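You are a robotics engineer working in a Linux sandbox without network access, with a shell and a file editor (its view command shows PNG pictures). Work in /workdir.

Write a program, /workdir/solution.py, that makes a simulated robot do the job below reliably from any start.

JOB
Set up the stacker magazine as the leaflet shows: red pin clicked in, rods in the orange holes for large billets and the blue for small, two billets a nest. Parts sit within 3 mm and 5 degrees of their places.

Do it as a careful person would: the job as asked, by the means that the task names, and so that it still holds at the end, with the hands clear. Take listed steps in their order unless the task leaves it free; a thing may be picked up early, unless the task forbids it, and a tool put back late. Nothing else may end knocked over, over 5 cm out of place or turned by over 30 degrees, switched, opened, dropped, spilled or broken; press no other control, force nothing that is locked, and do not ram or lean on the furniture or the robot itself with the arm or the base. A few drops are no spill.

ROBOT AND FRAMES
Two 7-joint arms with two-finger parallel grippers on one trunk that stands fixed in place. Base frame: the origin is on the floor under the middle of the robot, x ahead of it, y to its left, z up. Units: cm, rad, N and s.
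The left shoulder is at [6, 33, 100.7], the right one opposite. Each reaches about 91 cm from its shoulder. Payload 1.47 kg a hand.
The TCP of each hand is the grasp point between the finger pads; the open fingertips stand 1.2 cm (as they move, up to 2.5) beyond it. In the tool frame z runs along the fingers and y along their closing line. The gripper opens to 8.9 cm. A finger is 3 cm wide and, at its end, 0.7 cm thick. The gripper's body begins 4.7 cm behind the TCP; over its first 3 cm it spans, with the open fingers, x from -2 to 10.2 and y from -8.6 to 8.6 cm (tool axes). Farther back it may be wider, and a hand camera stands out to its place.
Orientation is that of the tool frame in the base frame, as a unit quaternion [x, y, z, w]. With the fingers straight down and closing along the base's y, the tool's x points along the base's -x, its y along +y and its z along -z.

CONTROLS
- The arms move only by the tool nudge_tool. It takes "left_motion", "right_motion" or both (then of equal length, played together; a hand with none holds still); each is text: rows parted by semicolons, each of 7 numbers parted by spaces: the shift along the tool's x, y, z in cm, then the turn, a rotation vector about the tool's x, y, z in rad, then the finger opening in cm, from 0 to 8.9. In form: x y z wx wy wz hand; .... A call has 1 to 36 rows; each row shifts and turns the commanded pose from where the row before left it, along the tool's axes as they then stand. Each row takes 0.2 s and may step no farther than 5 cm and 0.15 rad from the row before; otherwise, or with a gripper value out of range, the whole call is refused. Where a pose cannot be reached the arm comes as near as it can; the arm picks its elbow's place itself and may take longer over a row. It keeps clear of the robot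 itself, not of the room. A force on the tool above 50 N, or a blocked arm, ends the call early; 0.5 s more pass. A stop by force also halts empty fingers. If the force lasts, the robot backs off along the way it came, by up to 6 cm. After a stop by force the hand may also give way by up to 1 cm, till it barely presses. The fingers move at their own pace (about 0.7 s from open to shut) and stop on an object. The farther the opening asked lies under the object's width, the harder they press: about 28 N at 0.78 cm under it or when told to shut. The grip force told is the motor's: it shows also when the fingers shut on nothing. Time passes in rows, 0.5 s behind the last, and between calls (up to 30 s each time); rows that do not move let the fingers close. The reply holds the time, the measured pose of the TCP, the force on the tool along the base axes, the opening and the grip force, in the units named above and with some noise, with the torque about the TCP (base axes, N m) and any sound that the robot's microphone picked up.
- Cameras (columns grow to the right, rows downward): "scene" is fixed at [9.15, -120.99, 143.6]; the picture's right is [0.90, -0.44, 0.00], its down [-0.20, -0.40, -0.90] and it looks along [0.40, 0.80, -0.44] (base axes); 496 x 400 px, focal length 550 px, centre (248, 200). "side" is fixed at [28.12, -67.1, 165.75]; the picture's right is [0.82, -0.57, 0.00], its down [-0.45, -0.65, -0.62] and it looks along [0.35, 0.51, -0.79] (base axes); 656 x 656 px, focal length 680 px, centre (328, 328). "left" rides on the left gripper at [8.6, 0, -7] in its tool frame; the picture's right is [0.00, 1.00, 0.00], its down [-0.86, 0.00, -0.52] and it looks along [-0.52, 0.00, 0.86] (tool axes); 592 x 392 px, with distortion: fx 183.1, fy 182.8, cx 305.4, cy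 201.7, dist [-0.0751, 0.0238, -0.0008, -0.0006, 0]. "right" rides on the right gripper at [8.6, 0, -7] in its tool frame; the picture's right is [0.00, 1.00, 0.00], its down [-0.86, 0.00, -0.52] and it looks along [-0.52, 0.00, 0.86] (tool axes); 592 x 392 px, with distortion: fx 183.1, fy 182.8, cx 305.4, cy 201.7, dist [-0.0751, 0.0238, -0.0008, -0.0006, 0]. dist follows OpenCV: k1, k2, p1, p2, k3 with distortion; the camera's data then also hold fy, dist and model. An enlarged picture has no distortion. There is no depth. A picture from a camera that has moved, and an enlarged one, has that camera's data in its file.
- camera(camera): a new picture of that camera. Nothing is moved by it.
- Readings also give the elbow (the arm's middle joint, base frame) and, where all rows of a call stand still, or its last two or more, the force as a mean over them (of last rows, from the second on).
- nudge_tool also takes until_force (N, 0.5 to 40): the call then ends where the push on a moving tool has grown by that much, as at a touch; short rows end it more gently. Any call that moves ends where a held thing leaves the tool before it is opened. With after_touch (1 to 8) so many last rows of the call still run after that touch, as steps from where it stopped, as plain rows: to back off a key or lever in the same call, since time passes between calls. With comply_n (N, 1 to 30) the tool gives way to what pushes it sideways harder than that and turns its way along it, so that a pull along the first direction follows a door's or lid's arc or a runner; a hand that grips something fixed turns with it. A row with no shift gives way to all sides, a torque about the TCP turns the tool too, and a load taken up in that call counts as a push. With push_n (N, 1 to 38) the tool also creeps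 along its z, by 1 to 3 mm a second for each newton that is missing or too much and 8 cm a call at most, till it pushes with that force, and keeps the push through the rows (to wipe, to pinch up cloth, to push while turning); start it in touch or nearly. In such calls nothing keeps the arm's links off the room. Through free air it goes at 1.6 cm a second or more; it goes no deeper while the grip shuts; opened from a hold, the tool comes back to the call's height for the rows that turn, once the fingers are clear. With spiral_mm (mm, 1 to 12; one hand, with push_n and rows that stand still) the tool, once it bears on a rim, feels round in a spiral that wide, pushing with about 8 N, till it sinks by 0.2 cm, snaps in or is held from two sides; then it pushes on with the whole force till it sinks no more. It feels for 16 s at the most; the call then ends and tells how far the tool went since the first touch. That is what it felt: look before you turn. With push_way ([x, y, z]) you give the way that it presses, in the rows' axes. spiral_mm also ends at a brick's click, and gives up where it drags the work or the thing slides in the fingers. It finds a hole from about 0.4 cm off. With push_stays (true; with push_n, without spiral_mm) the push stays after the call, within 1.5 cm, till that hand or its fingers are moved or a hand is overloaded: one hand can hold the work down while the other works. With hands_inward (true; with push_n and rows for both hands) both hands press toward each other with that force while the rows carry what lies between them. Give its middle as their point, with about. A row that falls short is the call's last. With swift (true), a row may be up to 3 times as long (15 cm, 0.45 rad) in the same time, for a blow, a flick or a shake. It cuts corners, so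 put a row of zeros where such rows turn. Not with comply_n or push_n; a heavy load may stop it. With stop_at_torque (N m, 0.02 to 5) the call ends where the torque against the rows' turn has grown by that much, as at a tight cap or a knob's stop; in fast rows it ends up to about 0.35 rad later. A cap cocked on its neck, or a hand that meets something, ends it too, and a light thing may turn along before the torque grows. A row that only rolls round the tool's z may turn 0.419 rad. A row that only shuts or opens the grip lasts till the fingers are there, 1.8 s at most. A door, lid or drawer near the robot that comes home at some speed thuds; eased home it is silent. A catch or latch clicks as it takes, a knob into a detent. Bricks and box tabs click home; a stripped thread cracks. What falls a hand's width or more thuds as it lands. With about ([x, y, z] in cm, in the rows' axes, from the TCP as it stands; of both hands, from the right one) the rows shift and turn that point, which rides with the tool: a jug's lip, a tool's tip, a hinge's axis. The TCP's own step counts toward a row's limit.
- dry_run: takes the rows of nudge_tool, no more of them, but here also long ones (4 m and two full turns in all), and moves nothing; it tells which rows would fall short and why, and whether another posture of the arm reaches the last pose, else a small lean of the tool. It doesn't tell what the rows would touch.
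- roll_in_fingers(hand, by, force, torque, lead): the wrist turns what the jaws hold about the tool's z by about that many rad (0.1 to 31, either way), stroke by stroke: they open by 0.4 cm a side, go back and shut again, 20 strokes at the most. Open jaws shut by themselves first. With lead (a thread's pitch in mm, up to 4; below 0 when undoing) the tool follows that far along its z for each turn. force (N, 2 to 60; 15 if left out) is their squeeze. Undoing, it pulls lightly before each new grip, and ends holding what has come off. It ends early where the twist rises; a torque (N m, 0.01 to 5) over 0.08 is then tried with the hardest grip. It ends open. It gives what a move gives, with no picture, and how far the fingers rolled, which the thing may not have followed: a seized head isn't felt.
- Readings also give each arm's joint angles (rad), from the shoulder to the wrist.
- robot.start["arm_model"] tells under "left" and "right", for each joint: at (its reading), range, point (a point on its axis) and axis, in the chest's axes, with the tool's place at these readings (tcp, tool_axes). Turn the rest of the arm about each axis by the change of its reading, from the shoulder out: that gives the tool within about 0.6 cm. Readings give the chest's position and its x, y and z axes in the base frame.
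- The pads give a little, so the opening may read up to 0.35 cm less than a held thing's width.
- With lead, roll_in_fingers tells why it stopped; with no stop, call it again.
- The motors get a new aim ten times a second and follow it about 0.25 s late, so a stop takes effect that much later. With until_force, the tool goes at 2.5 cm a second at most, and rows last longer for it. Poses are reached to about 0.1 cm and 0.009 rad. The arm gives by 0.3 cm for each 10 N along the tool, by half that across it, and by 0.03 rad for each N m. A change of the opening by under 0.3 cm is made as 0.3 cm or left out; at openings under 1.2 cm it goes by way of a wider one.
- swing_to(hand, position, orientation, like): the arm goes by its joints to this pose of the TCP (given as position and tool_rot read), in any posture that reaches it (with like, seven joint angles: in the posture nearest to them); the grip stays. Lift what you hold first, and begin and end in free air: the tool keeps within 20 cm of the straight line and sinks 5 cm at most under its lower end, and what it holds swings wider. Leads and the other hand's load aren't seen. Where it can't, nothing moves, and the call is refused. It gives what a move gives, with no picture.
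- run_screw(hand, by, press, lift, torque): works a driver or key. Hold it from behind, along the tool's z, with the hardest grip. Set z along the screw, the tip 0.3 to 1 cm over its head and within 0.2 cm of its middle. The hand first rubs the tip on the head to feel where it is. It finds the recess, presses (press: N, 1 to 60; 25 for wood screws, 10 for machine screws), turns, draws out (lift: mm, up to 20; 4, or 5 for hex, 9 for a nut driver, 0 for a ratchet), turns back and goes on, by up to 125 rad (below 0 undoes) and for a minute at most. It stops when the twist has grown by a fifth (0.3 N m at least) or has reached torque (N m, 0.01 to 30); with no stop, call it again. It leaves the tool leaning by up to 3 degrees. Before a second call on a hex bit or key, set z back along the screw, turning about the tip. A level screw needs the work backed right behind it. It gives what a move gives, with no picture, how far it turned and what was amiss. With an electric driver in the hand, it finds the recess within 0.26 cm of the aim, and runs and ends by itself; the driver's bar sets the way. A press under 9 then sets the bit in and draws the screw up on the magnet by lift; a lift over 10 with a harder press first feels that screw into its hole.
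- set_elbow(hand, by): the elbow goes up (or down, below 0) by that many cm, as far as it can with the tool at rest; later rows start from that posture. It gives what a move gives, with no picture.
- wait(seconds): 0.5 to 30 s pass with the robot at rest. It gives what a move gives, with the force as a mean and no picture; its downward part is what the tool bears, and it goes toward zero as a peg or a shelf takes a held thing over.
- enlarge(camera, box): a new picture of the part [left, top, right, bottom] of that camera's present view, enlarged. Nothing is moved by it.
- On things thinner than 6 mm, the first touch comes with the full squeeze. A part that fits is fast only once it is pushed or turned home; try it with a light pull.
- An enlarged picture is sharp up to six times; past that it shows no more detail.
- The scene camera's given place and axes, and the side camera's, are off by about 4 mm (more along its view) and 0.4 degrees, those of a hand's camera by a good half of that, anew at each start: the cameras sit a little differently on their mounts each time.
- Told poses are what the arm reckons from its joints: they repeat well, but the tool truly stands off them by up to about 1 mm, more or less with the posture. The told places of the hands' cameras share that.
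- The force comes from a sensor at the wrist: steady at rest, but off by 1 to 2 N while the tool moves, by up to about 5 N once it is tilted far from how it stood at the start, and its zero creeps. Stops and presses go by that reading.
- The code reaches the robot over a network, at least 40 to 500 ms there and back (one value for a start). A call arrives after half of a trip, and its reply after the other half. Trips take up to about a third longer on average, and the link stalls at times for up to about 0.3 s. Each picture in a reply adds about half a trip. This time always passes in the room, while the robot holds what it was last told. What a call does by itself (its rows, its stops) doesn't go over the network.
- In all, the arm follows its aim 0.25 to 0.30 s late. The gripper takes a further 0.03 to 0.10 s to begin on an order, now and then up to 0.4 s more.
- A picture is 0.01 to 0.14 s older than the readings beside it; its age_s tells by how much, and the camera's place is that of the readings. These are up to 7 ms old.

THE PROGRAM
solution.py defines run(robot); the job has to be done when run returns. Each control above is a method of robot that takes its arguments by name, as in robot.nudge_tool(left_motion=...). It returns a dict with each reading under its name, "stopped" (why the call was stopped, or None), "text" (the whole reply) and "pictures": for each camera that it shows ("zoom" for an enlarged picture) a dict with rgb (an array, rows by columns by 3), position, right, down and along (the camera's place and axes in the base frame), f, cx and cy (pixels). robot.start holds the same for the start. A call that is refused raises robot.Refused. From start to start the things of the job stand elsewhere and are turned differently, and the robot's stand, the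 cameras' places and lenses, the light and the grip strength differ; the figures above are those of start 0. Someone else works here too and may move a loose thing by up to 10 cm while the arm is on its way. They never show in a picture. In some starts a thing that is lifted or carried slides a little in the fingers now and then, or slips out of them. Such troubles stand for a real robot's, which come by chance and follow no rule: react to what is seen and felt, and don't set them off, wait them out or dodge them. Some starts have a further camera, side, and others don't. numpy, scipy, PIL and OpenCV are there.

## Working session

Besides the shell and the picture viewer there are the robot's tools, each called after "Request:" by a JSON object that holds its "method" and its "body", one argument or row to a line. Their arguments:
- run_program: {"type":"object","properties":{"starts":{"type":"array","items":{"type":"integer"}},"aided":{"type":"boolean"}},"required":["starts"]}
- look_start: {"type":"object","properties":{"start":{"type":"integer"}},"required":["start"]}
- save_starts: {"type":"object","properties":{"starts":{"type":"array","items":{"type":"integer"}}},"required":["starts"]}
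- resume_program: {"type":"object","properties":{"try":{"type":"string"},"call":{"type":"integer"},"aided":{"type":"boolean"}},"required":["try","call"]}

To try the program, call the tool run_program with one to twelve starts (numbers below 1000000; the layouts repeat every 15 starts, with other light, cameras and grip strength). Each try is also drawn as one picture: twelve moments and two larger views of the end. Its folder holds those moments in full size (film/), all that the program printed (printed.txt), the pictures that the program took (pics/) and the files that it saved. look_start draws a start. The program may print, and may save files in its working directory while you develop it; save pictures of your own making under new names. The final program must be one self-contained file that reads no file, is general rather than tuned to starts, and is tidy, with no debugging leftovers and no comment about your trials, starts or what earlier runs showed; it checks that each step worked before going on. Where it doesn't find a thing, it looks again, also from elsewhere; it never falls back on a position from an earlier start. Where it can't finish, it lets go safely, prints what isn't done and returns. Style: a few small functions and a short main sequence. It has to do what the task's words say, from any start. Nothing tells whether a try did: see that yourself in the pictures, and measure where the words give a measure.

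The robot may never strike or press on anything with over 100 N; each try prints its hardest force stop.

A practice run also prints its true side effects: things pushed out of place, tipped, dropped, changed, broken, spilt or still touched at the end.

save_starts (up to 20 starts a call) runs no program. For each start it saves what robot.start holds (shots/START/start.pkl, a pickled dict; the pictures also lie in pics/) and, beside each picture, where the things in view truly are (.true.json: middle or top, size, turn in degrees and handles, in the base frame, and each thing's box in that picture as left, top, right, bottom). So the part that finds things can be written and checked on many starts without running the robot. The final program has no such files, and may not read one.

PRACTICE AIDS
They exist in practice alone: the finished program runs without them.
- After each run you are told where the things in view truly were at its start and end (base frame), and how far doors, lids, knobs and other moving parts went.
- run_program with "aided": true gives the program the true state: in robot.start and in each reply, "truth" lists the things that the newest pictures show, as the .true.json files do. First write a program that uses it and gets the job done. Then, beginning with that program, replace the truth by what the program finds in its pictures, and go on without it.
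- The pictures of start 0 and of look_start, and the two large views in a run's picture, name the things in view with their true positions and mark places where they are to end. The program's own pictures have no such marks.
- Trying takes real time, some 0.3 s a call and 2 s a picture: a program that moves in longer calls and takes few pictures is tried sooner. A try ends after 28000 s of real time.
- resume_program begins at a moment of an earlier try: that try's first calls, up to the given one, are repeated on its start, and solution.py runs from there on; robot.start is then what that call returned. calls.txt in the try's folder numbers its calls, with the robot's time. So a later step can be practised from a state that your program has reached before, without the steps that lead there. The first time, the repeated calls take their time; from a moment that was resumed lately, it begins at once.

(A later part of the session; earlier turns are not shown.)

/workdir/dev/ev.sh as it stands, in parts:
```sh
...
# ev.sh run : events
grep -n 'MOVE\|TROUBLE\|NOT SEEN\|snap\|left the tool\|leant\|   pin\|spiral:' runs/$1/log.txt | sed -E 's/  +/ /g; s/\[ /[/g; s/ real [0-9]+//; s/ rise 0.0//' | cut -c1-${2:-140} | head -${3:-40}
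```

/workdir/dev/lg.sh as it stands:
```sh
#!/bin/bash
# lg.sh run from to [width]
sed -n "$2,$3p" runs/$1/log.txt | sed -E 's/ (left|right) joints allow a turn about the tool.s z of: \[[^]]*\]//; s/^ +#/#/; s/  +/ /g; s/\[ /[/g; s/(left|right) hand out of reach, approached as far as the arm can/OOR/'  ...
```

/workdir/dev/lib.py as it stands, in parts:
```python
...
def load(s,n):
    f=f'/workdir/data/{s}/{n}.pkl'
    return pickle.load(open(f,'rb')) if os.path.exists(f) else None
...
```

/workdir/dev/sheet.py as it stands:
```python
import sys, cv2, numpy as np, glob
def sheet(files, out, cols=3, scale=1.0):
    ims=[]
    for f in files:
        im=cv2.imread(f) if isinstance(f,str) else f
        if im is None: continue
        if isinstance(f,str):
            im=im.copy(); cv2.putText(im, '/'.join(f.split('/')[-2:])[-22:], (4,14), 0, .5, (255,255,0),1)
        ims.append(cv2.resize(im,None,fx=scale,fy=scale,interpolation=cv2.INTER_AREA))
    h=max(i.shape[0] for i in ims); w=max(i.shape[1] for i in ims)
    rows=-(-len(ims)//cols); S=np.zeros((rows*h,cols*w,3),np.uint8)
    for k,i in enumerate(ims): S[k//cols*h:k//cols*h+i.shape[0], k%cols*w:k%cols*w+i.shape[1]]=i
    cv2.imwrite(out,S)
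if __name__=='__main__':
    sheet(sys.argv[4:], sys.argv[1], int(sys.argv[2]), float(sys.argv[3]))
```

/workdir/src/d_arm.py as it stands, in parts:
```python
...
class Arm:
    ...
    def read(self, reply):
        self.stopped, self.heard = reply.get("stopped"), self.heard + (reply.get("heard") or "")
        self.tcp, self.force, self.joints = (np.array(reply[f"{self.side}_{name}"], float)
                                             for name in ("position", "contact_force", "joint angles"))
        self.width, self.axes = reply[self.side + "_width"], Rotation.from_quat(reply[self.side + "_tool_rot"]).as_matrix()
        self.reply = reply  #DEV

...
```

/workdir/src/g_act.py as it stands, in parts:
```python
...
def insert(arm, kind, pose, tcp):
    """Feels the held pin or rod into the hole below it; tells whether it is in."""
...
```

Request:
{"method": "run_program", "body": {
  "starts": [50,51,52,53,54,55,56,57],
  "aided": true
}}

```text
start 50: the program ran to its end; ended at 604 s after 426 calls; force stops 0; side effects: none; picture: runs/022_start50/film.png
truly, at the start (base frame, cm): guide rod middle [63.1, 33.6, 78.9], turned -90.0 degrees; guide rod middle [63.1, 29.0, 78.9], turned -90.0 degrees; guide rod middle [63.1, 24.4, 78.9], turned -90.0 degrees; guide rod middle [67.7, 33.6, 78.9], turned -90.0 degrees; guide rod middle [67.7, 29.0, 78.9], turned -90.0 degrees; guide rod middle [67.7, 24.4, 78.9], turned -90.0 degrees; guide rod middle [72.3, 33.6, 78.9], turned -90.0 degrees; guide rod middle [72.3, 29.0, 78.9], turned -90.0 degrees; guide rod middle [72.3, 24.4, 78.9], turned -90.0 degrees; guide rod middle [76.9, 33.6, 78.9], turned -90.0 degrees; guide rod middle [76.9, 29.0, 78.9], turned -90.0 degrees; guide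 rod middle [76.9, 24.4, 78.9], turned -90.0 degrees; large billet middle [69.2, -43.9, 76.0], turned -52.0 degrees; small billet middle [58.2, -37.0, 76.0], turned -14.0 degrees; large billet middle [58.7, -18.6, 76.0], turned -57.0 degrees; large billet middle [84.1, -29.2, 76.0], turned -123.0 degrees
truly, at the end (base frame, cm): guide rod middle [70.2, -5.3, 79.7], turned -68.0 degrees; guide rod middle [75.3, -15.0, 79.7], turned -120.0 degrees; guide rod middle [72.0, -18.4, 79.7], turned -119.0 degrees; guide rod middle [73.8, -5.3, 79.7], turned -75.0 degrees; guide rod middle [72.0, -11.7, 79.7], turned -113.0 degrees; guide rod middle [68.6, -15.0, 79.7], turned -120.0 degrees; guide rod middle [72.0, 4.7, 79.7], turned -105.0 degrees; guide rod middle [73.8, -1.8, 79.7], turned -105.0 degrees; guide rod middle [70.2, -1.7, 79.7], turned -83.0 degrees; guide rod middle [75.3, 7.9, 79.7], turned -97.0 degrees; guide rod middle [72.0, 11.3, 79.7], turned -95.0 degrees; guide rod middle [68.7, 8.0, 79.7], turned -103.0 degrees; large billet middle [72.2, -15.0, 79.2], turned 3.0 degrees; small billet middle [72.0, -3.3, 83.2], turned -10.0 degrees; large billet middle [71.9, 8.0, 79.2], turned -32.0 degrees; large billet middle [71.9, 7.8, 83.2], turned -79.0 degrees

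start 51: the program ran to its end; ended at 650 s after 403 calls; force stops 0; side effects: none; picture: runs/022_start51/film.png
truly, at the start (base frame, cm): guide rod middle [63.1, 33.6, 78.9], turned -90.0 degrees; guide rod middle [63.1, 29.0, 78.9], turned -90.0 degrees; guide rod middle [63.1, 24.4, 78.9], turned -90.0 degrees; guide rod middle [67.7, 33.6, 78.9], turned -90.0 degrees; guide rod middle [67.7, 29.0, 78.9], turned -90.0 degrees; guide rod middle [67.7, 24.4, 78.9], turned -90.0 degrees; guide rod middle [72.3, 33.6, 78.9], turned -90.0 degrees; guide rod middle [72.3, 29.0, 78.9], turned -90.0 degrees; guide rod middle [72.3, 24.4, 78.9], turned -90.0 degrees; guide rod middle [76.9, 33.6, 78.9], turned -90.0 degrees; guide rod middle [76.9, 29.0, 78.9], turned -90.0 degrees; guide rod middle [76.9, 24.4, 78.9], turned -90.0 degrees; large billet middle [58.0, -39.0, 76.0], turned -158.0 degrees; small billet middle [70.0, -52.6, 76.0], turned 138.0 degrees; large billet middle [77.0, -39.4, 76.0], turned 51.0 degrees; large billet middle [58.1, -54.2, 76.0], turned 42.0 degrees
truly, at the end (base frame, cm): guide rod middle [70.2, -5.3, 79.7], turned -75.0 degrees; guide rod middle [75.3, -15.0, 79.7], turned -121.0 degrees; guide rod middle [72.0, -18.3, 79.7], turned -124.0 degrees; guide rod middle [73.8, -5.3, 79.7], turned -75.0 degrees; guide rod middle [72.0, -11.6, 79.7], turned -124.0 degrees; guide rod middle [68.7, -15.0, 79.7], turned -121.0 degrees; guide rod middle [72.0, 4.7, 79.7], turned -105.0 degrees; guide rod middle [73.8, -1.7, 79.7], turned -113.0 degrees; guide rod middle [70.1, -1.7, 79.7], turned -78.0 degrees; guide rod middle [75.3, 7.9, 79.7], turned -105.0 degrees; guide rod middle [72.0, 11.3,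 79.7], turned -100.0 degrees; guide rod middle [68.7, 8.0, 79.7], turned -106.0 degrees; large billet middle [71.8, -14.8, 79.2], turned -102.0 degrees; small billet middle [71.9, -3.6, 79.2], turned 146.0 degrees; large billet middle [72.0, 8.0, 83.2], turned 102.0 degrees; large billet middle [72.1, 8.1, 79.2], turned 105.0 degrees

start 52: the program ran to its end; ended at 617 s after 421 calls; force stops 0; side effects: mg lock on the floor; picture: runs/022_start52/film.png
truly, at the start (base frame, cm): guide rod middle [63.1, 48.6, 78.9], turned -90.0 degrees; guide rod middle [63.1, 44.0, 78.9], turned -90.0 degrees; guide rod middle [63.1, 39.4, 78.9], turned -90.0 degrees; guide rod middle [67.7, 48.6, 78.9], turned -90.0 degrees; guide rod middle [67.7, 44.0, 78.9], turned -90.0 degrees; guide rod middle [67.7, 39.4, 78.9], turned -90.0 degrees; guide rod middle [72.3, 48.6, 78.9], turned -90.0 degrees; guide rod middle [72.3, 44.0, 78.9], turned -90.0 degrees; guide rod middle [72.3, 39.4, 78.9], turned -90.0 degrees; guide rod middle [76.9, 48.6, 78.9], turned -90.0 degrees; guide rod middle [76.9, 44.0, 78.9], turned -90.0 degrees; guide rod middle [76.9, 39.4, 78.9], turned -90.0 degrees; large billet middle [79.2, -39.2, 76.0], turned 87.0 degrees; small billet middle [63.2, -22.8, 76.0], turned 29.0 degrees; large billet middle [68.0, -14.0, 76.0], turned -47.0 degrees; large billet middle [54.9, 12.4, 76.0], turned -15.0 degrees
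truly, at the end (base frame, cm): guide rod middle [63.1, 48.6, 78.9], turned -90.0 degrees; guide rod middle [63.1, 44.0, 78.9], turned -90.0 degrees; guide rod middle [63.1, 39.4, 78.9], turned -90.0 degrees; guide rod middle [68.7, 23.0, 79.7], turned -90.0 degrees; guide rod middle [67.7, 44.0, 78.9], turned -90.0 degrees; guide rod middle [67.7, 39.4, 78.9], turned -90.0 degrees; guide rod middle [72.0, 26.3, 79.7], turned -89.0 degrees; guide rod middle [72.3, 43.6, 78.9], turned -66.0 degrees; guide rod middle [72.3, 39.4, 78.9], turned -90.0 degrees; guide rod middle [75.4, 23.0, 79.7], turned -90.0 degrees; guide rod middle [72.0, 19.7, 79.7], turned -98.0 degrees; guide rod middle [73.8, 13.3, 79.7], turned -113.0 degrees; large billet middle [79.2, -39.2, 76.0], turned 87.0 degrees; small billet middle [63.2, -22.8, 76.0], turned 29.0 degrees; large billet middle [68.0, -14.0, 76.0], turned -47.0 degrees; large billet middle [54.9, 12.4, 76.0], turned -15.0 degrees
Not done: no rod could be put in its place

start 53: the program ran to its end; ended at 635 s after 434 calls; force stops 0; side effects: none; picture: runs/022_start53/film.png
truly, at the start (base frame, cm): guide rod middle [63.1, 18.6, 78.9], turned -90.0 degrees; guide rod middle [63.1, 14.0, 78.9], turned -90.0 degrees; guide rod middle [63.1, 9.4, 78.9], turned -90.0 degrees; guide rod middle [67.7, 18.6, 78.9], turned -90.0 degrees; guide rod middle [67.7, 14.0, 78.9], turned -90.0 degrees; guide rod middle [67.7, 9.4, 78.9], turned -90.0 degrees; guide rod middle [72.3, 18.6, 78.9], turned -90.0 degrees; guide rod middle [72.3, 14.0, 78.9], turned -90.0 degrees; guide rod middle [72.3, 9.4, 78.9], turned -90.0 degrees; guide rod middle [76.9, 18.6, 78.9], turned -90.0 degrees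; guide rod middle [76.9, 14.0, 78.9], turned -90.0 degrees; guide rod middle [76.9, 9.4, 78.9], turned -90.0 degrees; large billet middle [75.1, -53.4, 76.0], turned 14.0 degrees; small billet middle [65.8, -61.5, 76.0], turned -157.0 degrees; large billet middle [91.2, -44.9, 76.0], turned -176.0 degrees; large billet middle [61.2, -49.5, 76.0], turned 27.0 degrees
truly, at the end (base frame, cm): guide rod middle [70.2, -16.7, 79.7], turned -91.0 degrees; guide rod middle [72.0, -33.4, 79.7], turned -127.0 degrees; guide rod middle [72.0, -26.7, 79.7], turned -119.0 degrees; guide rod middle [68.7, -30.0, 79.7], turned -127.0 degrees; guide rod middle [70.2, -20.3, 79.7], turned -106.0 degrees; guide rod middle [73.9, -20.4, 79.7], turned -101.0 degrees; guide rod middle [72.0, -10.4, 79.7], turned -105.0 degrees; guide rod middle [75.3, -30.0, 79.7], turned -120.0 degrees; guide rod middle [73.7, -16.8, 79.7], turned -98.0 degrees; guide rod middle [75.4, -7.0, 79.7], turned -105.0 degrees; guide rod middle [72.0, -3.7, 79.7], turned -100.0 degrees; guide rod middle [68.7, -7.0, 79.7], turned -106.0 degrees; large billet middle [71.9, -30.1, 79.2], turned 79.0 degrees; small billet middle [72.1, -18.9, 83.2], turned -134.0 degrees; large billet middle [71.9, -30.0, 83.2], turned -124.0 degrees; large billet middle [71.9, -6.9, 83.2], turned 87.0 degrees

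start 54: the program ran to its end; ended at 608 s after 409 calls; force stops 0; side effects: none; picture: runs/022_start54/film.png
truly, at the start (base frame, cm): guide rod middle [63.1, 28.6, 78.9], turned -90.0 degrees; guide rod middle [63.1, 24.0, 78.9], turned -90.0 degrees; guide rod middle [63.1, 19.4, 78.9], turned -90.0 degrees; guide rod middle [67.7, 28.6, 78.9], turned -90.0 degrees; guide rod middle [67.7, 24.0, 78.9], turned -90.0 degrees; guide rod middle [67.7, 19.4, 78.9], turned -90.0 degrees; guide rod middle [72.3, 28.6, 78.9], turned -90.0 degrees; guide rod middle [72.3, 24.0, 78.9], turned -90.0 degrees; guide rod middle [72.3, 19.4, 78.9], turned -90.0 degrees; guide rod middle [76.9, 28.6, 78.9], turned -90.0 degrees; guide rod middle [76.9, 24.0, 78.9], turned -90.0 degrees; guide rod middle [76.9, 19.4, 78.9], turned -90.0 degrees; large billet middle [75.9, -41.3, 76.0], turned 119.0 degrees; small billet middle [77.7, -59.9, 76.0], turned 115.0 degrees; large billet middle [55.6, -35.3, 76.0], turned 175.0 degrees; large billet middle [85.3, -40.3, 76.0], turned 75.0 degrees
truly, at the end (base frame, cm): guide rod middle [73.8, -10.3, 79.7], turned -79.0 degrees; guide rod middle [75.3, -20.0, 79.7], turned -113.0 degrees; guide rod middle [72.0, -23.4, 79.7], turned -136.0 degrees; guide rod middle [70.3, -6.8, 79.7], turned -82.0 degrees; guide rod middle [72.0, -16.7, 79.7], turned -100.0 degrees; guide rod middle [68.6, -20.0, 79.7], turned -112.0 degrees; guide rod middle [72.0, -0.4, 79.7], turned -114.0 degrees; guide rod middle [73.8, -6.8, 79.7], turned -113.0 degrees; guide rod middle [70.2, -10.3, 79.7], turned -75.0 degrees; guide rod middle [75.4, 3.0, 79.7], turned -105.0 degrees; guide rod middle [72.0, 6.3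, 79.7], turned -105.0 degrees; guide rod middle [68.7, 3.0, 79.7], turned -104.0 degrees; large billet middle [71.8, 3.0, 79.2], turned 168.0 degrees; small billet middle [72.0, -8.7, 83.2], turned 139.0 degrees; large billet middle [71.9, -20.1, 79.2], turned -149.0 degrees; large billet middle [71.7, -20.1, 83.2], turned 126.0 degrees

start 55: the program ran to its end; ended at 416 s after 260 calls; force stops 0; side effects: none; picture: runs/022_start55/film.png
truly, at the start (base frame, cm): guide rod middle [63.1, 28.6, 78.9], turned -90.0 degrees; guide rod middle [63.1, 24.0, 78.9], turned -90.0 degrees; guide rod middle [63.1, 19.4, 78.9], turned -90.0 degrees; guide rod middle [67.7, 28.6, 78.9], turned -90.0 degrees; guide rod middle [67.7, 24.0, 78.9], turned -90.0 degrees; guide rod middle [67.7, 19.4, 78.9], turned -90.0 degrees; guide rod middle [72.3, 28.6, 78.9], turned -90.0 degrees; guide rod middle [72.3, 24.0, 78.9], turned -90.0 degrees; guide rod middle [72.3, 19.4, 78.9], turned -90.0 degrees; guide rod middle [76.9, 28.6, 78.9], turned -90.0 degrees; guide rod middle [76.9, 24.0, 78.9], turned -90.0 degrees; guide rod middle [76.9, 19.4, 78.9], turned -90.0 degrees; large billet middle [56.6, -20.0, 76.0], turned -178.0 degrees; small billet middle [76.1, -52.7, 76.0], turned 62.0 degrees; large billet middle [83.9, -41.2, 76.0], turned 2.0 degrees; large billet middle [61.9, -56.4, 76.0], turned 105.0 degrees
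truly, at the end (base frame, cm): guide rod middle [63.1, 28.6, 78.9], turned -90.0 degrees; guide rod middle [63.1, 24.0, 78.9], turned -90.0 degrees; guide rod middle [63.1, 19.4, 78.9], turned -90.0 degrees; guide rod middle [67.7, 28.6, 78.9], turned -90.0 degrees; guide rod middle [67.7, 24.0, 78.9], turned -90.0 degrees; guide rod middle [67.7, 19.4, 78.9], turned -90.0 degrees; guide rod middle [72.0, -0.3, 79.7], turned -113.0 degrees; guide rod middle [72.3, 24.0, 78.9], turned -90.0 degrees; guide rod middle [72.3, 19.4, 78.9], turned -90.0 degrees; guide rod middle [75.4, 3.0, 79.7], turned -105.0 degrees; guide rod middle [72.0, 6.3, 79.7], turned -105.0 degrees; guide rod middle [72.0, 1.2, 77.8], turned -118.0 degrees; large billet middle [56.6, -20.0, 76.0], turned -178.0 degrees; small billet middle [76.1, -52.7, 76.0], turned 62.0 degrees; large billet middle [83.9, -41.2, 76.0], turned 2.0 degrees; large billet middle [61.9, -56.4, 76.0], turned 105.0 degrees
Not done: no rod could be put in its place

start 56: the program ran to its end; ended at 466 s after 333 calls; force stops 0; side effects: none; picture: runs/022_start56/film.png
truly, at the start (base frame, cm): guide rod middle [63.1, 28.6, 78.9], turned -90.0 degrees; guide rod middle [63.1, 24.0, 78.9], turned -90.0 degrees; guide rod middle [63.1, 19.4, 78.9], turned -90.0 degrees; guide rod middle [67.7, 28.6, 78.9], turned -90.0 degrees; guide rod middle [67.7, 24.0, 78.9], turned -90.0 degrees; guide rod middle [67.7, 19.4, 78.9], turned -90.0 degrees; guide rod middle [72.3, 28.6, 78.9], turned -90.0 degrees; guide rod middle [72.3, 24.0, 78.9], turned -90.0 degrees; guide rod middle [72.3, 19.4, 78.9], turned -90.0 degrees; guide rod middle [76.9, 28.6, 78.9], turned -90.0 degrees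; guide rod middle [76.9, 24.0, 78.9], turned -90.0 degrees; guide rod middle [76.9, 19.4, 78.9], turned -90.0 degrees; large billet middle [72.1, -35.2, 76.0], turned 87.0 degrees; small billet middle [58.6, -44.5, 76.0], turned 9.0 degrees; large billet middle [61.2, -52.8, 76.0], turned 70.0 degrees; large billet middle [84.6, -54.4, 76.0], turned -79.0 degrees
truly, at the end (base frame, cm): guide rod middle [73.8, -10.3, 79.7], turned -81.0 degrees; guide rod middle [75.3, -20.1, 79.7], turned -112.0 degrees; guide rod middle [63.1, 19.4, 78.9], turned -90.0 degrees; guide rod middle [70.2, -6.8, 79.7], turned -75.0 degrees; guide rod middle [72.6, -20.2, 77.8], turned 0.0 degrees; guide rod middle [67.7, 19.4, 78.9], turned -90.0 degrees; guide rod middle [72.0, -0.4, 79.7], turned -107.0 degrees; guide rod middle [73.8, -6.8, 79.7], turned -105.0 degrees; guide rod middle [70.2, -10.3, 79.7], turned -68.0 degrees; guide rod middle [75.3, 2.9, 79.7], turned -98.0 degrees; guide rod middle [72.0, 6.3, 79.7], turned -98.0 degrees; guide rod middle [68.6, 3.0, 79.7], turned -105.0 degrees; large billet middle [72.1, -35.2, 76.0], turned 87.0 degrees; small billet middle [58.6, -44.5, 76.0], turned 9.0 degrees; large billet middle [61.2, -52.8, 76.0], turned 70.0 degrees; large billet middle [84.6, -54.4, 76.0], turned -79.0 degrees
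Not done: no rod could be put in its place

start 57: the program ran to its end; ended at 447 s after 330 calls; force stops 0; side effects: none; picture: runs/022_start57/film.png
truly, at the start (base frame, cm): guide rod middle [63.1, 38.6, 78.9], turned -90.0 degrees; guide rod middle [63.1, 34.0, 78.9], turned -90.0 degrees; guide rod middle [63.1, 29.4, 78.9], turned -90.0 degrees; guide rod middle [67.7, 38.6, 78.9], turned -90.0 degrees; guide rod middle [67.7, 34.0, 78.9], turned -90.0 degrees; guide rod middle [67.7, 29.4, 78.9], turned -90.0 degrees; guide rod middle [72.3, 38.6, 78.9], turned -90.0 degrees; guide rod middle [72.3, 34.0, 78.9], turned -90.0 degrees; guide rod middle [72.3, 29.4, 78.9], turned -90.0 degrees; guide rod middle [76.9, 38.6, 78.9], turned -90.0 degrees; guide rod middle [76.9, 34.0, 78.9], turned -90.0 degrees; guide rod middle [76.9, 29.4, 78.9], turned -90.0 degrees; large billet middle [74.4, -36.6, 76.0], turned -109.0 degrees; small billet middle [88.6, -27.0, 76.0], turned -49.0 degrees; large billet middle [86.2, -3.5, 76.0], turned 138.0 degrees; large billet middle [49.5, -30.3, 76.0], turned 94.0 degrees
truly, at the end (base frame, cm): guide rod middle [63.1, 38.6, 78.9], turned -90.0 degrees; guide rod middle [63.1, 34.0, 78.9], turned -90.0 degrees; guide rod middle [63.1, 29.4, 78.9], turned -90.0 degrees; guide rod middle [67.7, 38.6, 78.9], turned -90.0 degrees; guide rod middle [67.7, 34.0, 78.9], turned -90.0 degrees; guide rod middle [67.7, 29.4, 78.9], turned -90.0 degrees; guide rod middle [72.3, 38.6, 78.9], turned -90.0 degrees; guide rod middle [72.3, 34.0, 78.9], turned -90.0 degrees; guide rod middle [72.3, 29.4, 78.9], turned -90.0 degrees; guide rod middle [75.3, 12.9, 79.7], turned -97.0 degrees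; guide rod middle [90.6, 13.3, 74.6], turned -171.0 degrees; guide rod middle [76.9, 29.4, 78.9], turned -90.0 degrees; large billet middle [74.4, -36.6, 76.0], turned -109.0 degrees; small billet middle [88.6, -27.0, 76.0], turned -49.0 degrees; large billet middle [86.2, -3.5, 76.0], turned 138.0 degrees; large billet middle [49.5, -30.3, 76.0], turned 94.0 degrees
Not done: no rod could be put in its place
```

```bash
cd /workdir; for s in 50 51 52 53 54 55 56 57; do echo == $s; grep -n 'TROUBLE\|NOT SEEN\|left the tool\|spiral:\|GIVE\|thud\|STAGE' runs/022_start$s/log.txt | sed -E 's/  +/ /g; s/\[ /[/g; s/ real [0-9]+//; s/ rise 0.0//' | cut -c1-190 | head -12; done
```

```text
== 50
58:MOVE left pin [85.16 37.78 75.26] y-33 t30 w 1.0 -> [58.73 5.51 75.26] y-12 t30 cost 5.83 STAGE
64:TROUBLE the fingers missed a pin
90:MOVE left pin [86.26 37.65 75.26] y-36 t30 w 1.0 -> [58.73 5.51 75.26] y0 t30 cost 4.33 STAGE
447:TROUBLE a small billet has been moved
== 51
58:MOVE left pin [71.35 43.47 75.39] y-30 t20 w 1.0 -> [58.84 5.57 75.39] y-180 t20 cost 7.41 STAGE
94: spiral: short by [-0.11 -0.01 0.37]
== 52
58:MOVE left pin [62.61 14.82 75.4 ] y0 t0 w 4.7 -> [58.8 26.5 75.4] y96 t0 cost 18.01 STAGE
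79:TROUBLE a pin has been moved
80: #59 t103 l [59.4 26.79 81.24] y3 t-15 w5.52/5.5 F [0. -0. 0.] E31 heard: thud
127:GIVE UP
250: #178 t263 l [71.8 44.11 94.45] y-7 t30 w0.19/0.3 F [0. -1. 0.] E37 stopped in row 4 (left hand): the held thing left the tool
251:TROUBLE a rod was lost in lifting
307:TROUBLE a rod has been moved
365:TROUBLE a rod has been moved
423:TROUBLE a rod has been moved
481:TROUBLE a rod has been moved
539:TROUBLE a rod has been moved
== 53
56:MOVE right pin [54.12 9.9 75.38] y-0 t15 w 4.8 -> [58.85 -9.53 75.38] y108 t15 cost 19.5 STAGE
63:TROUBLE the fingers missed a pin
91:MOVE right pin [54.04 10.56 75.38] y180 t0 w 4.8 -> [58.84 -18.53 75.38] y-66 t0 cost 21.23 STAGE
== 54
56:MOVE left pin [71.6 34.02 75.44] y-66 t20 w 2.4 -> [58.73 -8.57 75.44] y-12 t20 cost 6.8 STAGE
95: spiral: short by [-0.05 0.01 0.32]
251: spiral: short by [0.33 -0. -0.05]
== 55
56:MOVE left pin [79.24 33.26 75.35] y-48 t20 w 1.0 -> [58.79 3.55 75.35] y0 t20 cost 4.78 STAGE
189: spiral: short by [0.56 -0.48 1.72]
195:TROUBLE a rod would not go in
222:TROUBLE a rod has been moved
250:TROUBLE a rod has been moved
278:TROUBLE a rod has been moved
306:TROUBLE a rod has been moved
334:TROUBLE a rod has been moved
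== 56
56:MOVE left pin [62.45 11.58 75.3 ] y-12 t-15 w 2.4 -> [58.76 6.45 75.3 ] y-180 t-15 cost 10.33 STAGE
91: spiral: short by [-0.03 0.07 0.39]
327: #236 t345 l [71.38 -16.14 95.04] y-37 t40 w0.20/0.3 F [2. 1. 0.] {'swing': 0.01} E18 stopped (left hand): the held thing left the tool
328:TROUBLE the left hand was stopped on its way
350:TROUBLE a rod is not where it was
372:TROUBLE a rod is not where it was
394:TROUBLE a rod is not where it was
416:TROUBLE a rod is not where it was
438:TROUBLE a rod is not where it was
== 57
123: #93 t137 l [72.77 18.95 95. ] y-14 t30 w0.20/0.3 F [-1. -3. 0.] {'swing': 0.09} E30 heard: thud stopped (left hand): the held thing left the tool
124:TROUBLE the left hand was stopped on its way
176:TROUBLE a rod has been moved
230:TROUBLE a rod has been moved
284:TROUBLE a rod has been moved
338:TROUBLE a rod has been moved
392:TROUBLE a rod has been moved
```

```bash
cd /workdir; echo 55; dev/lg.sh 022_start55 172 224 170; echo; echo 56;  dev/lg.sh 022_start56 342 351 170; echo 57; dev/lg.sh 022_start57 166 177 170; echo 52; dev/lg.sh 022_start52 297 308 170
```

```text
55
#127 shot left
 circle [76.84 19.28 83.55] off [0.11 0.12] r 0.596 of 0.60 score 0.94 share 1.00 True
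MOVE left rod [76.95 19.4 83.55] y-8 t30 w 1.2 -> [68.69 2.94 84.35] y-23 t30 rise 0.0 cost -6.15 real 297
#128 t216 l [76.47 19.57 87.38] y-8 t30 w2.69/2.7 F [0. -0. -0.] E29
#129 shot left
 circle [76.95 19.4 83.55] off [-0.01 -0.01] r 0.589 of 0.60 score 0.94 share 0.92 True
#130 t219 l [76.36 19.41 83.45] y-8 t30 w2.69/2.7 F [-0. -0. 0.] {'until_force': 6} E28
#131 t221 l [76.36 19.45 83.43] y-8 t30 w1.21/0.3 F [-0. 0. 0.] E28 HELD [-1.78 -0.05 4.2 ] tilt 0
#132 t222 l [76.35 19.39 94.89] y-8 t30 w1.21/0.3 F [-0. 0. -1.] E29 HELD [-1.75 -0.01 4.17] tilt 0
#133 t224 l [68.05 3.09 94.87] y-23 t30 w1.21/0.3 F [-1. -1. -1.] {'swing': 0.01} E25 HELD [-1.73 -0.05 4.16] tilt 0
#134 shot left
 circle [68.6 2.86 94.99] off [0.18 0.22] r 0.571 of 0.60 score 0.62 share 0.77 True
 aim: held off (tool) [0.07 -0.28 0.04] drift [0.12 0.33 0. ] 14
#135 t226 l [68.39 3.58 88.29] y-23 t30 w1.21/0.3 F [-0. 0. -1.] E25 HELD [-1.78 -0.03 4.16] tilt 0
#136 t228 l [68.4 3.58 86.23] y-23 t30 w1.21/0.3 F [-0. 0. 1.] {'until_force': 10} E24 HELD [-1.82 -0.01 4.18] tilt 2 stopped in row 2 (left hand): the force on the tool 
 put: short by [0.13 0.08 2. ]
#137 t246 l [68.83 3.02 85.95] y-23 t31 w1.16/0.3 F [-1. -0. 8.] {'push_n': 10, 'spiral_mm': 5} E24 HELD [-2.08 -0.04 3.83] tilt 10 the left tool went since the first tou
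 spiral: short by [0.56 -0.48 1.72]
#138 t247 l [68.74 3.2 88.17] y-23 t30 w1.16/0.3 F [-0. -0. -1.] E24 HELD [-2.07 -0.06 3.85] tilt 11
#139 shot left
#140 t249 l [68.8 3.2 86.01] y-23 t30 w1.16/0.3 F [0. 0. 1.] {'until_force': 5} E24 HELD [-2.09 -0.03 3.77] tilt 11 stopped in row 1 (left hand): the force on the tool ch
#141 t250 l [68.71 3.24 86.01] y-23 t30 w2.07/2.1 F [0. 0. 0.] E24
#142 t252 l [68.75 3.18 91.12] y-23 t30 w2.07/2.1 F [-0. 0. 0.] E25
TROUBLE a rod would not go in
#143 t253 l [68.76 3.18 91.13] y-23 t30 w3.08/3.1 F [-0. 0. 0.] E25
#144 shot left
#145 t255 l [68.69 3.19 94.71] y-23 t30 w3.08/3.1 F [-0. -0. -0.] E25
#146 t257 l [62.02 5.56 106.73] y-0 t30 w3.08/3.1 F [0. 0. 0.] {'swing': 0.01} E28
#147 t258 l [62.02 5.51 106.72] y0 t30 w8.87/8.9 F [-0. -0. 0.] E28
#148 shot left
#149 t261 l [66.04 31.36 106.71] y-0 t30 w8.87/8.9 F [-0. 0. -0.] {'swing': 0.2} E33
#150 shot left
#151 t264 l [34.02 33.04 107.75] y-0 t-0 w8.87/8.9 F [-0. -0. 0.] {'swing': 0.0} E33
#152 t266 r [62.1 -22.49 106.64] y-0 t30 w8.87/8.9 F [0. 0. 0.] {'swing': 0.03} E-32
#153 shot right
#154 t268 r [66.1 -48.53 106.68] y0 t30 w8.87/8.9 F [0. 0. 0.] {'swing': 0.04} E-35
#155 shot right
stock rod 9 0.81 [63. 19.3] 0.85 [63. 23.9] 0.85 [63. 28.5] 0.86 [67.6 19.3] 0.85 [67.6 23.9] 0.82 [67.6 28.5] 0.78 [72.2 19.3] 0.89 [72.2 23.9] 0.92 [72.2 28.5] 0.15 [76
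stock large billet 4 0.95 [64.7 -33. ] 0.94 [56.6 -19.9] 0.94 [61.6 -56.1] 0.93 [83.6 -41.1]
stock small billet 2 0.93 [53.6 -10.6] 0.92 [75.7 -52.5]
#156 t272 r [50.1 -40.72 107.16] y2 t15 w8.87/8.9 F [-0. -0. 0.] {'swing': 0.02} E-32
#157 t273 r [34. -33. 107.76] y0 t0 w8.87/8.9 F [-1. -0. 1.] {'swing': 0.01} E-33
#158 t275 l [71.67 28.54 91.12] y-8 t30 w8.87/8.9 F [0. 0. -0.] {'swing': 0.01} E32
#159 shot left
 circle [72.24 28.48 83.55] off [0.95 -0.09] r 0.497 of 0.60 score 0.75 share 0.93 True
MOVE left rod [73.19 28.39 83.55] y-23 t30 w 1.2 -> [68.69 2.94 84.35] y-23 t30 rise 0.0 cost -6.39 real 393
#160 t277 l [72.66 28.6 91.13] y-23 t30 w8.87/8.9 F [-0. -0. 0.] {'swing': 0.02} E34
#161 t279 l [72.71 28.58 87.45] y-23 t30 w2.69/2.7 F [0. -0. -0.] E34
#162 shot left
 circle [73.19 28.39 83.55] off [0.38 -0.33] r 0.471 of 0.60 score 0.45 share 0.98 False
TROUBLE a rod has been moved
#163 t280 l [72.7 28.58 87.46] y-23 t30 w3.67/3.7 F [-0. 0. 0.] E34
#164 t282 l [72.62 28.64 91.09] y-23 t30 w3.67/3.7 F [-0. 0. 0.] E34

56
stock large billet 4 0.94 [61.7 -37.7] 0.94 [61.1 -52.8] 0.93 [71.9 -35.3] 0.93 [84.2 -54.3]
stock small billet 2 0.94 [60.1 -11. ] 0.93 [58.6 -44.6]
#249 t361 r [50.01 -40.65 107.24] y2 t15 w8.87/8.9 F [0. 0. 0.] {'swing': 0.01} E-32
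#250 t363 r [34.06 -33.05 107.72] y-0 t-0 w8.87/8.9 F [0. 0. 0.] {'swing': 0.0} E-33
#251 t366 l [50.43 30.7 99.41] y-6 t20 w8.87/8.9 F [0. 0. -0.] {'swing': 0.01} E33
#252 t367 l [66.94 28.51 91.14] y-7 t40 w8.87/8.9 F [1. -1. -0.] {'swing': 0.01} E33
#253 shot left
 circle [67.65 28.43 83.5 ] off [0.34 0.05] r 0.414 of 0.60 score 0.73 share 1.00 False
TROUBLE a rod is not where it was
#254 t368 l [66.92 28.56 91.1 ] y-7 t40 w8.87/8.9 F [1. -1. -0.] E33
57
#126 t180 r [33.98 -33. 107.66] y0 t0 w8.88/8.9 F [-0. 0. 0.] {'swing': 0.0} E-33
#127 t183 l [55.14 35.82 99.4 ] y-6 t15 w8.88/8.9 F [-0. -0. -0.] {'swing': 0.01} E33
#128 t185 l [76.28 38.61 91.1 ] y-8 t30 w8.88/8.9 F [-0. 0. 0.] {'swing': 0.01} E36
#129 shot left
 circle [76.9 38.51 83.49] off [0.94 -0.15] r 0.488 of 0.60 score 0.75 share 0.88 True
MOVE left rod [77.84 38.37 83.49] y-22 t30 w 1.2 -> [71.97 16.25 84.29] y-15 t30 rise 0.0 cost -7.37 real 244
#130 t186 l [77.27 38.53 91.11] y-22 t30 w8.88/8.9 F [-0. 0. -0.] {'swing': 0.01} E37
#131 t187 l [77.32 38.7 87.37] y-22 t30 w2.64/2.7 F [-0. 0. 0.] E37
#132 shot left
 circle [77.84 38.37 83.49] off [0.43 -0.32] r 0.456 of 0.60 score 0.43 share 1.00 False
TROUBLE a rod has been moved
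#133 t189 l [77.32 38.7 87.37] y-22 t30 w3.63/3.6 F [-0. -0. 0.] E37
52
#212 t314 r [33.99 -32.94 107.72] y-0 t0 w8.88/8.9 F [-0. 0. 0.] {'swing': 0.01} E-33
#213 t315 l [55.23 40.83 99.45] y-7 t14 w8.88/8.9 F [0. -0. 1.] {'swing': 0.04} E34
#214 t317 l [76.46 48.75 91.2 ] y-7 t30 w8.88/8.9 F [0. -0. 1.] {'swing': 0.01} E39
#215 shot left
 circle [77. 48.6 83.6] off [1.01 -0.12] r 0.494 of 0.60 score 0.69 share 0.95 True
MOVE left rod [78.01 48.48 83.6 ] y-22 t30 w 1.2 -> [73.77 9.73 84.4 ] y8 t30 rise 0.0 cost -7.58 real 443
#216 t319 l [77.52 48.76 91.18] y-23 t30 w8.88/8.9 F [0. -1. 0.] {'swing': 0.01} E41
#217 t320 l [77.49 48.62 87.53] y-23 t30 w2.69/2.7 F [0. -1. 1.] E41
#218 shot left
 circle [78.01 48.48 83.6 ] off [0.4 -0.41] r 0.461 of 0.60 score 0.42 share 0.93 False
TROUBLE a rod has been moved
#219 t321 l [77.5 48.63 87.55] y-23 t30 w3.67/3.7 F [0. -1. 1.] E41
```

```bash
cd /workdir; echo 52; dev/lg.sh 022_start52 54 82 170; echo 50; dev/lg.sh 022_start50 54 66 170; echo 53; dev/lg.sh 022_start53 53 65 170
```

```text
52
#41 t73 r [34.05 -32.95 107.68] y-0 t0 w8.88/8.9 F [0. 0. 0.] {'swing': 0.0} E-33
#42 t75 l [62.25 17.11 91.21] y-0 t-0 w8.88/8.9 F [0. -0. 0.] {'swing': 0.01} E28
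#43 shot left
 pin [62.5 14.88 75.4 ] 0.93 [62.61 14.82 75.4 ] -96.0
MOVE left pin [62.61 14.82 75.4 ] y0 t0 w 4.7 -> [58.8 26.5 75.4] y96 t0 rise 0.0 cost 18.01 STAGE real 102
#44 t79 l [62.25 17.1 80.77] y0 t-0 w6.89/6.9 F [0. -0. 0.] E28
#45 shot left
 pin [62.61 14.82 75.4 ] 0.73 [62.61 14.82 75.4 ] -96.0
#46 t82 l [62.31 17.07 76.78] y-0 t0 w6.89/6.9 F [0. -0. 0.] {'until_force': 6} E27
#47 t83 l [62.31 17.07 76.79] y-0 t0 w4.63/3.8 F [0. -0. 0.] E27
#48 t85 l [62.25 17.04 91.21] y-0 t-0 w4.63/3.8 F [0. -0. -0.] E28
#49 t88 l [56.52 25.94 91.26] y96 t-0 w4.63/3.8 F [0. -0. -0.] {'swing': 0.07} E31
#50 t89 l [56.61 26. 80.72] y96 t0 w4.63/3.8 F [0. -1. -0.] E31
#51 t92 l [56.56 25.93 76.83] y96 t-0 w4.63/3.8 F [0. -1. -0.] {'until_force': 6} E31
 put: short by [0. -0.03 0.04]
#52 t93 l [56.56 25.93 76.85] y96 t-0 w5.64/5.6 F [0. -1. 0.] E30
#53 t95 l [56.45 25.94 91.17] y96 t-0 w5.64/5.6 F [0. -0. -0.] E31
#54 t98 l [59.35 26.48 91.17] y-0 t-15 w5.64/5.6 F [0. -0. 0.] {'swing': 0.03} E31
#55 t99 l [59.36 26.48 91.25] y-0 t-15 w6.53/6.5 F [0. -0. 0.] E31
#56 shot left
 pin [58.8 26.5 75.4] 0.84 [58.9 26.77 75.4 ] 3.0
MOVE left pin [58.9 26.77 75.4 ] y3 t-15 w 2.4 -> [66.25 17.22 80.2 ] y-30 t75 rise 0.0 cost 5.46 real 132
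#57 t101 l [59.41 26.8 81.24] y3 t-15 w4.51/4.5 F [0. -0. 0.] E31
#58 shot left
 pin [58.9 26.77 75.4 ] -1.76 [56.31 26.16 75.4 ] 69.0
TROUBLE a pin has been moved
#59 t103 l [59.4 26.79 81.24] y3 t-15 w5.52/5.5 F [0. -0. 0.] E31 heard: thud
#60 t105 l [59.46 26.76 91.23] y3 t-15 w5.52/5.5 F [0. -1. -0.] E32
#61 shot left
50
#41 t72 l [56.95 36.49 99.36] y-23 t13 w8.87/8.9 F [-0. 0. 0.] {'swing': 0.04} E34
#42 t74 l [80. 39.97 91.09] y-36 t30 w8.87/8.9 F [-1. 2. 0.] {'swing': 0.01} E39
#43 shot left
 pin [84.93 37.61 75.26] 0.87 [85.16 37.78 75.26] -21.0
MOVE left pin [85.16 37.78 75.26] y-33 t30 w 1.0 -> [58.73 5.51 75.26] y-12 t30 rise 0.0 cost 5.83 STAGE real 105
#44 t78 l [79.99 39.81 81.26] y-33 t30 w2.39/2.4 F [-1. 1. -0.] E39
#45 shot left
 pin [85.16 37.78 75.26] 0.9 [85.16 37.83 75.26] -21.0
#46 t81 l [80.02 39.89 77.17] y-33 t30 w2.39/2.4 F [-1. 1. 0.] {'until_force': 6} E39
#47 t82 l [80.02 39.9 77.17] y-33 t30 w0.00/0.1 F [-2. 1. -0.] E40
TROUBLE the fingers missed a pin
#48 t83 l [80.02 39.9 77.17] y-33 t30 w1.01/1.0 F [-1. 1. 0.] E40
#49 t85 l [80.04 39.88 91.15] y-33 t30 w1.01/1.0 F [-1. 1. -0.] E39
53
#40 t69 r [54.15 12.24 91.16] y180 t-0 w8.88/8.9 F [-0. 0. -0.] {'swing': 0.01} E-17
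#41 shot right
 pin [54.05 10.1 75.38] 0.89 [54.12 9.9 75.38] -108.0
MOVE right pin [54.12 9.9 75.38] y-0 t15 w 4.8 -> [58.85 -9.53 75.38] y108 t15 rise 0.0 cost 19.5 STAGE real 99
#42 t76 r [53.79 12.05 91.21] y0 t15 w8.88/8.9 F [0. -0. 0.] {'swing': 0.01} E-18
#43 t79 r [53.69 12.13 80.98] y0 t15 w6.99/7.0 F [-0. -0. 0.] E-16
#44 shot right
 pin [54.12 9.9 75.38] 0.82 [53.99 10.03 75.38] -117.0
#45 t82 r [53.75 12.12 77.1 ] y-0 t15 w6.99/7.0 F [-0. 0. 0.] {'until_force': 6} E-15
#46 t83 r [53.77 12.14 77.19] y-0 t16 w3.93/3.9 F [0. 0. 2.] E-15
TROUBLE the fingers missed a pin
#47 t84 r [53.81 12.12 77.05] y-0 t15 w4.91/4.9 F [-0. -0. 0.] E-15
#48 t86 r [53.74 12.07 91.28] y-0 t15 w4.91/4.9 F [-0. -0. 0.] E-18
```

```bash
cd /workdir; python - <<'EOF'
import pickle,cv2,sys
sys.path.insert(0,'dev')
from sheet import sheet
ims=[]
for r,n in [(52,56),(52,58),(52,61),(50,45),(53,44),(55,134),(55,159),(56,253),(57,129)]:
    d=pickle.load(open(f'runs/022_start{r}/s{n:03d}.pkl','rb')); im=d['rgb'][...,::-1].copy(); cv2.putText(im,f'{r}/{n}',(5,22),0,.8,(255,255,0),2); ims.append(im)
sheet(ims,'tmp/a.png',3,0.8)
EOF
```

```text
(no output)
```

View /workdir/tmp/a.png

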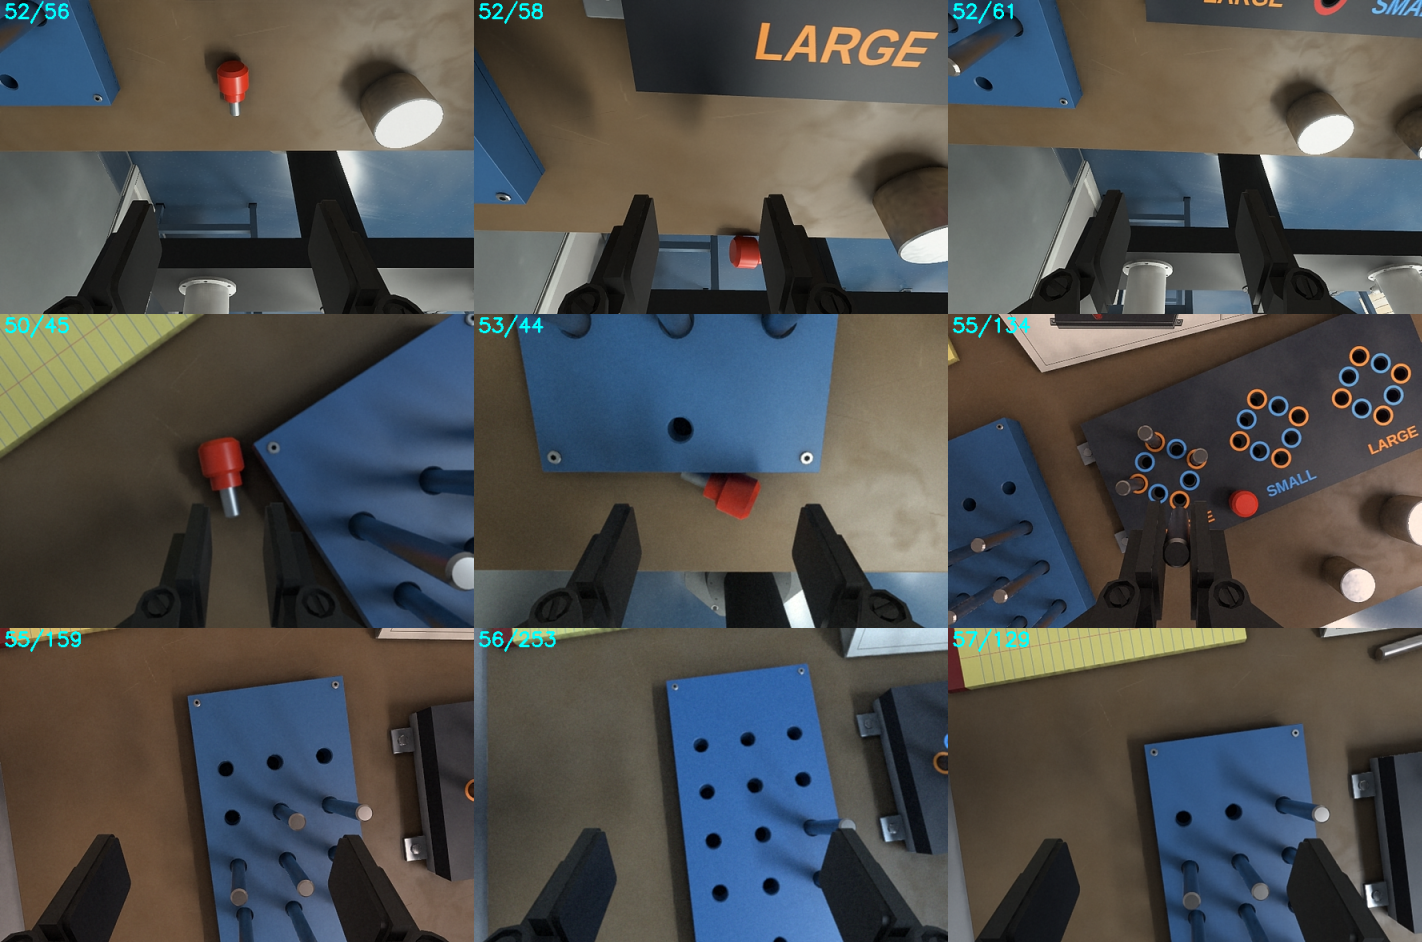

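```bash
cd /workdir; cat > dev/stats.py <<'EOF'
import re,sys,glob,numpy as np
np.set_printoptions(precision=2,suppress=True,linewidth=200)
vec=lambda s:np.array(s.split(),float)
for run in sys.argv[1:]:
    L=open(run+'/log.txt').read().split('\n'); drifts=[]; slides=[]; first=None; kind=''; rim=[]
    for i,l in enumerate(L):
        if l.startswith('MOVE'): first=None; kind=l.split()[2]; done=False
        m=re.search(r'drift \[(.*?)\]',l)
        if m: drifts.append(np.linalg.norm(vec(m[1])))
        m=re.search(r'HELD \[(.*?)\] tilt (\d+)',l)
        if m and 'until' not in l and 'push' not in l and not done:
            h=vec(m[1])
            if first is None: first=h
            elif np.linalg.norm(h-first)>0.25: slides.append((i+1,kind,(h-first).round(1).tolist(),int(m[2]))); first=h
        m=re.search(r'put: short by \[(.*?)\]',l)
        if m:
            done=True
            if kind=='rod': rim.append(vec(m[1])[2])
    print(run[5:],'drift',np.sort(drifts)[::-1][[0,1,2,len(drifts)//2]] if len(drifts)>2 else drifts,'slides',slides,'short',np.sort(rim)[::-1][:3])
EOF
python dev/stats.py runs/022_* runs/016_start43 runs/021* runs/014_start31 | cut -c1-260; dev/lg.sh 022_start55 175 178 100; grep -B3 -A3 "#236 " runs/022_start56/log.txt | cut -c1-200;  grep -B3 "#93 " runs/022_start57/log.txt | cut -c1-200
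```

```text
022_start50 drift [0.22 0.15 0.13 0.1 ] slides [] short [0.09 0.03 0.  ]
022_start51 drift [0.26 0.25 0.24 0.21] slides [] short [0.06 0.06 0.05]
022_start52 drift [0.15 0.15 0.13 0.13] slides [] short [0.12 0.03 0.01]
022_start53 drift [0.31 0.22 0.2  0.09] slides [] short [0.03 0.02 0.02]
022_start54 drift [0.19 0.18 0.12 0.07] slides [] short [1.61 0.05 0.04]
022_start55 drift [0.35 0.26 0.11 0.11] slides [] short [2.   0.01 0.  ]
022_start56 drift [0.08 0.07 0.07 0.07] slides [(162, 'rod', [-0.2, 0.0, 0.2], 0)] short [0.23 0.16 0.01]
022_start57 drift [np.float64(0.06), np.float64(0.09486832980505137)] slides [] short [0.]
016_start43 drift [0.13 0.12 0.11 0.09] slides [] short [0.02 0.01 0.01]
021_start45 drift [0.04 0.03 0.03 0.03] slides [] short [-0.  0. -0.]
021_start49 drift [0.12 0.09 0.07 0.09] slides [] short [ 0.01 -0.   -0.02]
014_start31 drift [0.21 0.21 0.19 0.12] slides [(118, 'rod', [3.9, -0.6, 2.3], 0), (166, 'rod', [3.9, -0.5, 2.2], 0), (186, 'rod', [4.0, -0.6, 2.3], 0), (206, 'rod', [3.9, -0.6, 2.3], 0), (226, 'rod', [3.9, -0.6, 2.3], 0), (288, 'rod', [3.9, -0.6, 2.2], 0)] sh
#128 t216 l [76.47 19.57 87.38] y-8 t30 w2.69/2.7 F [0. -0. -0.] E29
#129 shot left
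 circle [76.95 19.4 83.55] off [-0.01 -0.01] r 0.589 of 0.60 score 0.94 share 0.92 True
#130 t219 l [76.36 19.41 83.45] y-8 t30 w2.69/2.7 F [-0. -0. 0.] {'until_force': 6} E28
      #233 t338 l [67.08 24.26 83.22] y-30 t40 w1.21/0.3 F [2. 1. 0.]  E34 HELD [-2.2  -0.02  3.78] tilt 0
      #234 t340 l [67.07 24.27 94.93] y-30 t40 w1.21/0.3 F [ 2.  1. -1.]  E32 HELD [-2.22 -0.01  3.79] tilt 0
      #235 t343 l [69.18  4.08 94.92] y-35 t39 w1.21/0.3 F [ 2.  0. -0.] {'swing': 0.02} E28 HELD [-2.21  0.02  3.78] tilt 3
      #236 t345 l [ 71.38 -16.14  95.04] y-37 t40 w0.20/0.3 F [2. 1. 0.] {'swing': 0.01} E18 stopped (left hand): the held thing left the tool
TROUBLE the left hand was stopped on its way
      #237 t346 l [ 71.36 -16.23  95.05] y-37 t40 w1.21/1.2 F [2. 1. 0.]  E18
      #238 shot left
      #90 t132 l [76.41 34.02 83.3 ] y-7 t30 w2.71/2.7 F [-0.  0.  0.] {'until_force': 6} E35
      #91 t134 l [76.41 34.   83.31] y-7 t30 w1.19/0.3 F [-0. -0.  1.]  E35 HELD [-1.77  0.02  4.07] tilt 0
      #92 t135 l [76.42 33.98 94.85] y-7 t30 w1.19/0.3 F [-1. -0. -1.]  E34 HELD [-1.74  0.1   4.02] tilt 0
      #93 t137 l [72.77 18.95 95.  ] y-14 t30 w0.20/0.3 F [-1. -3.  0.] {'swing': 0.09} E30 heard: thud stopped (left hand): the held thing left the tool
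```

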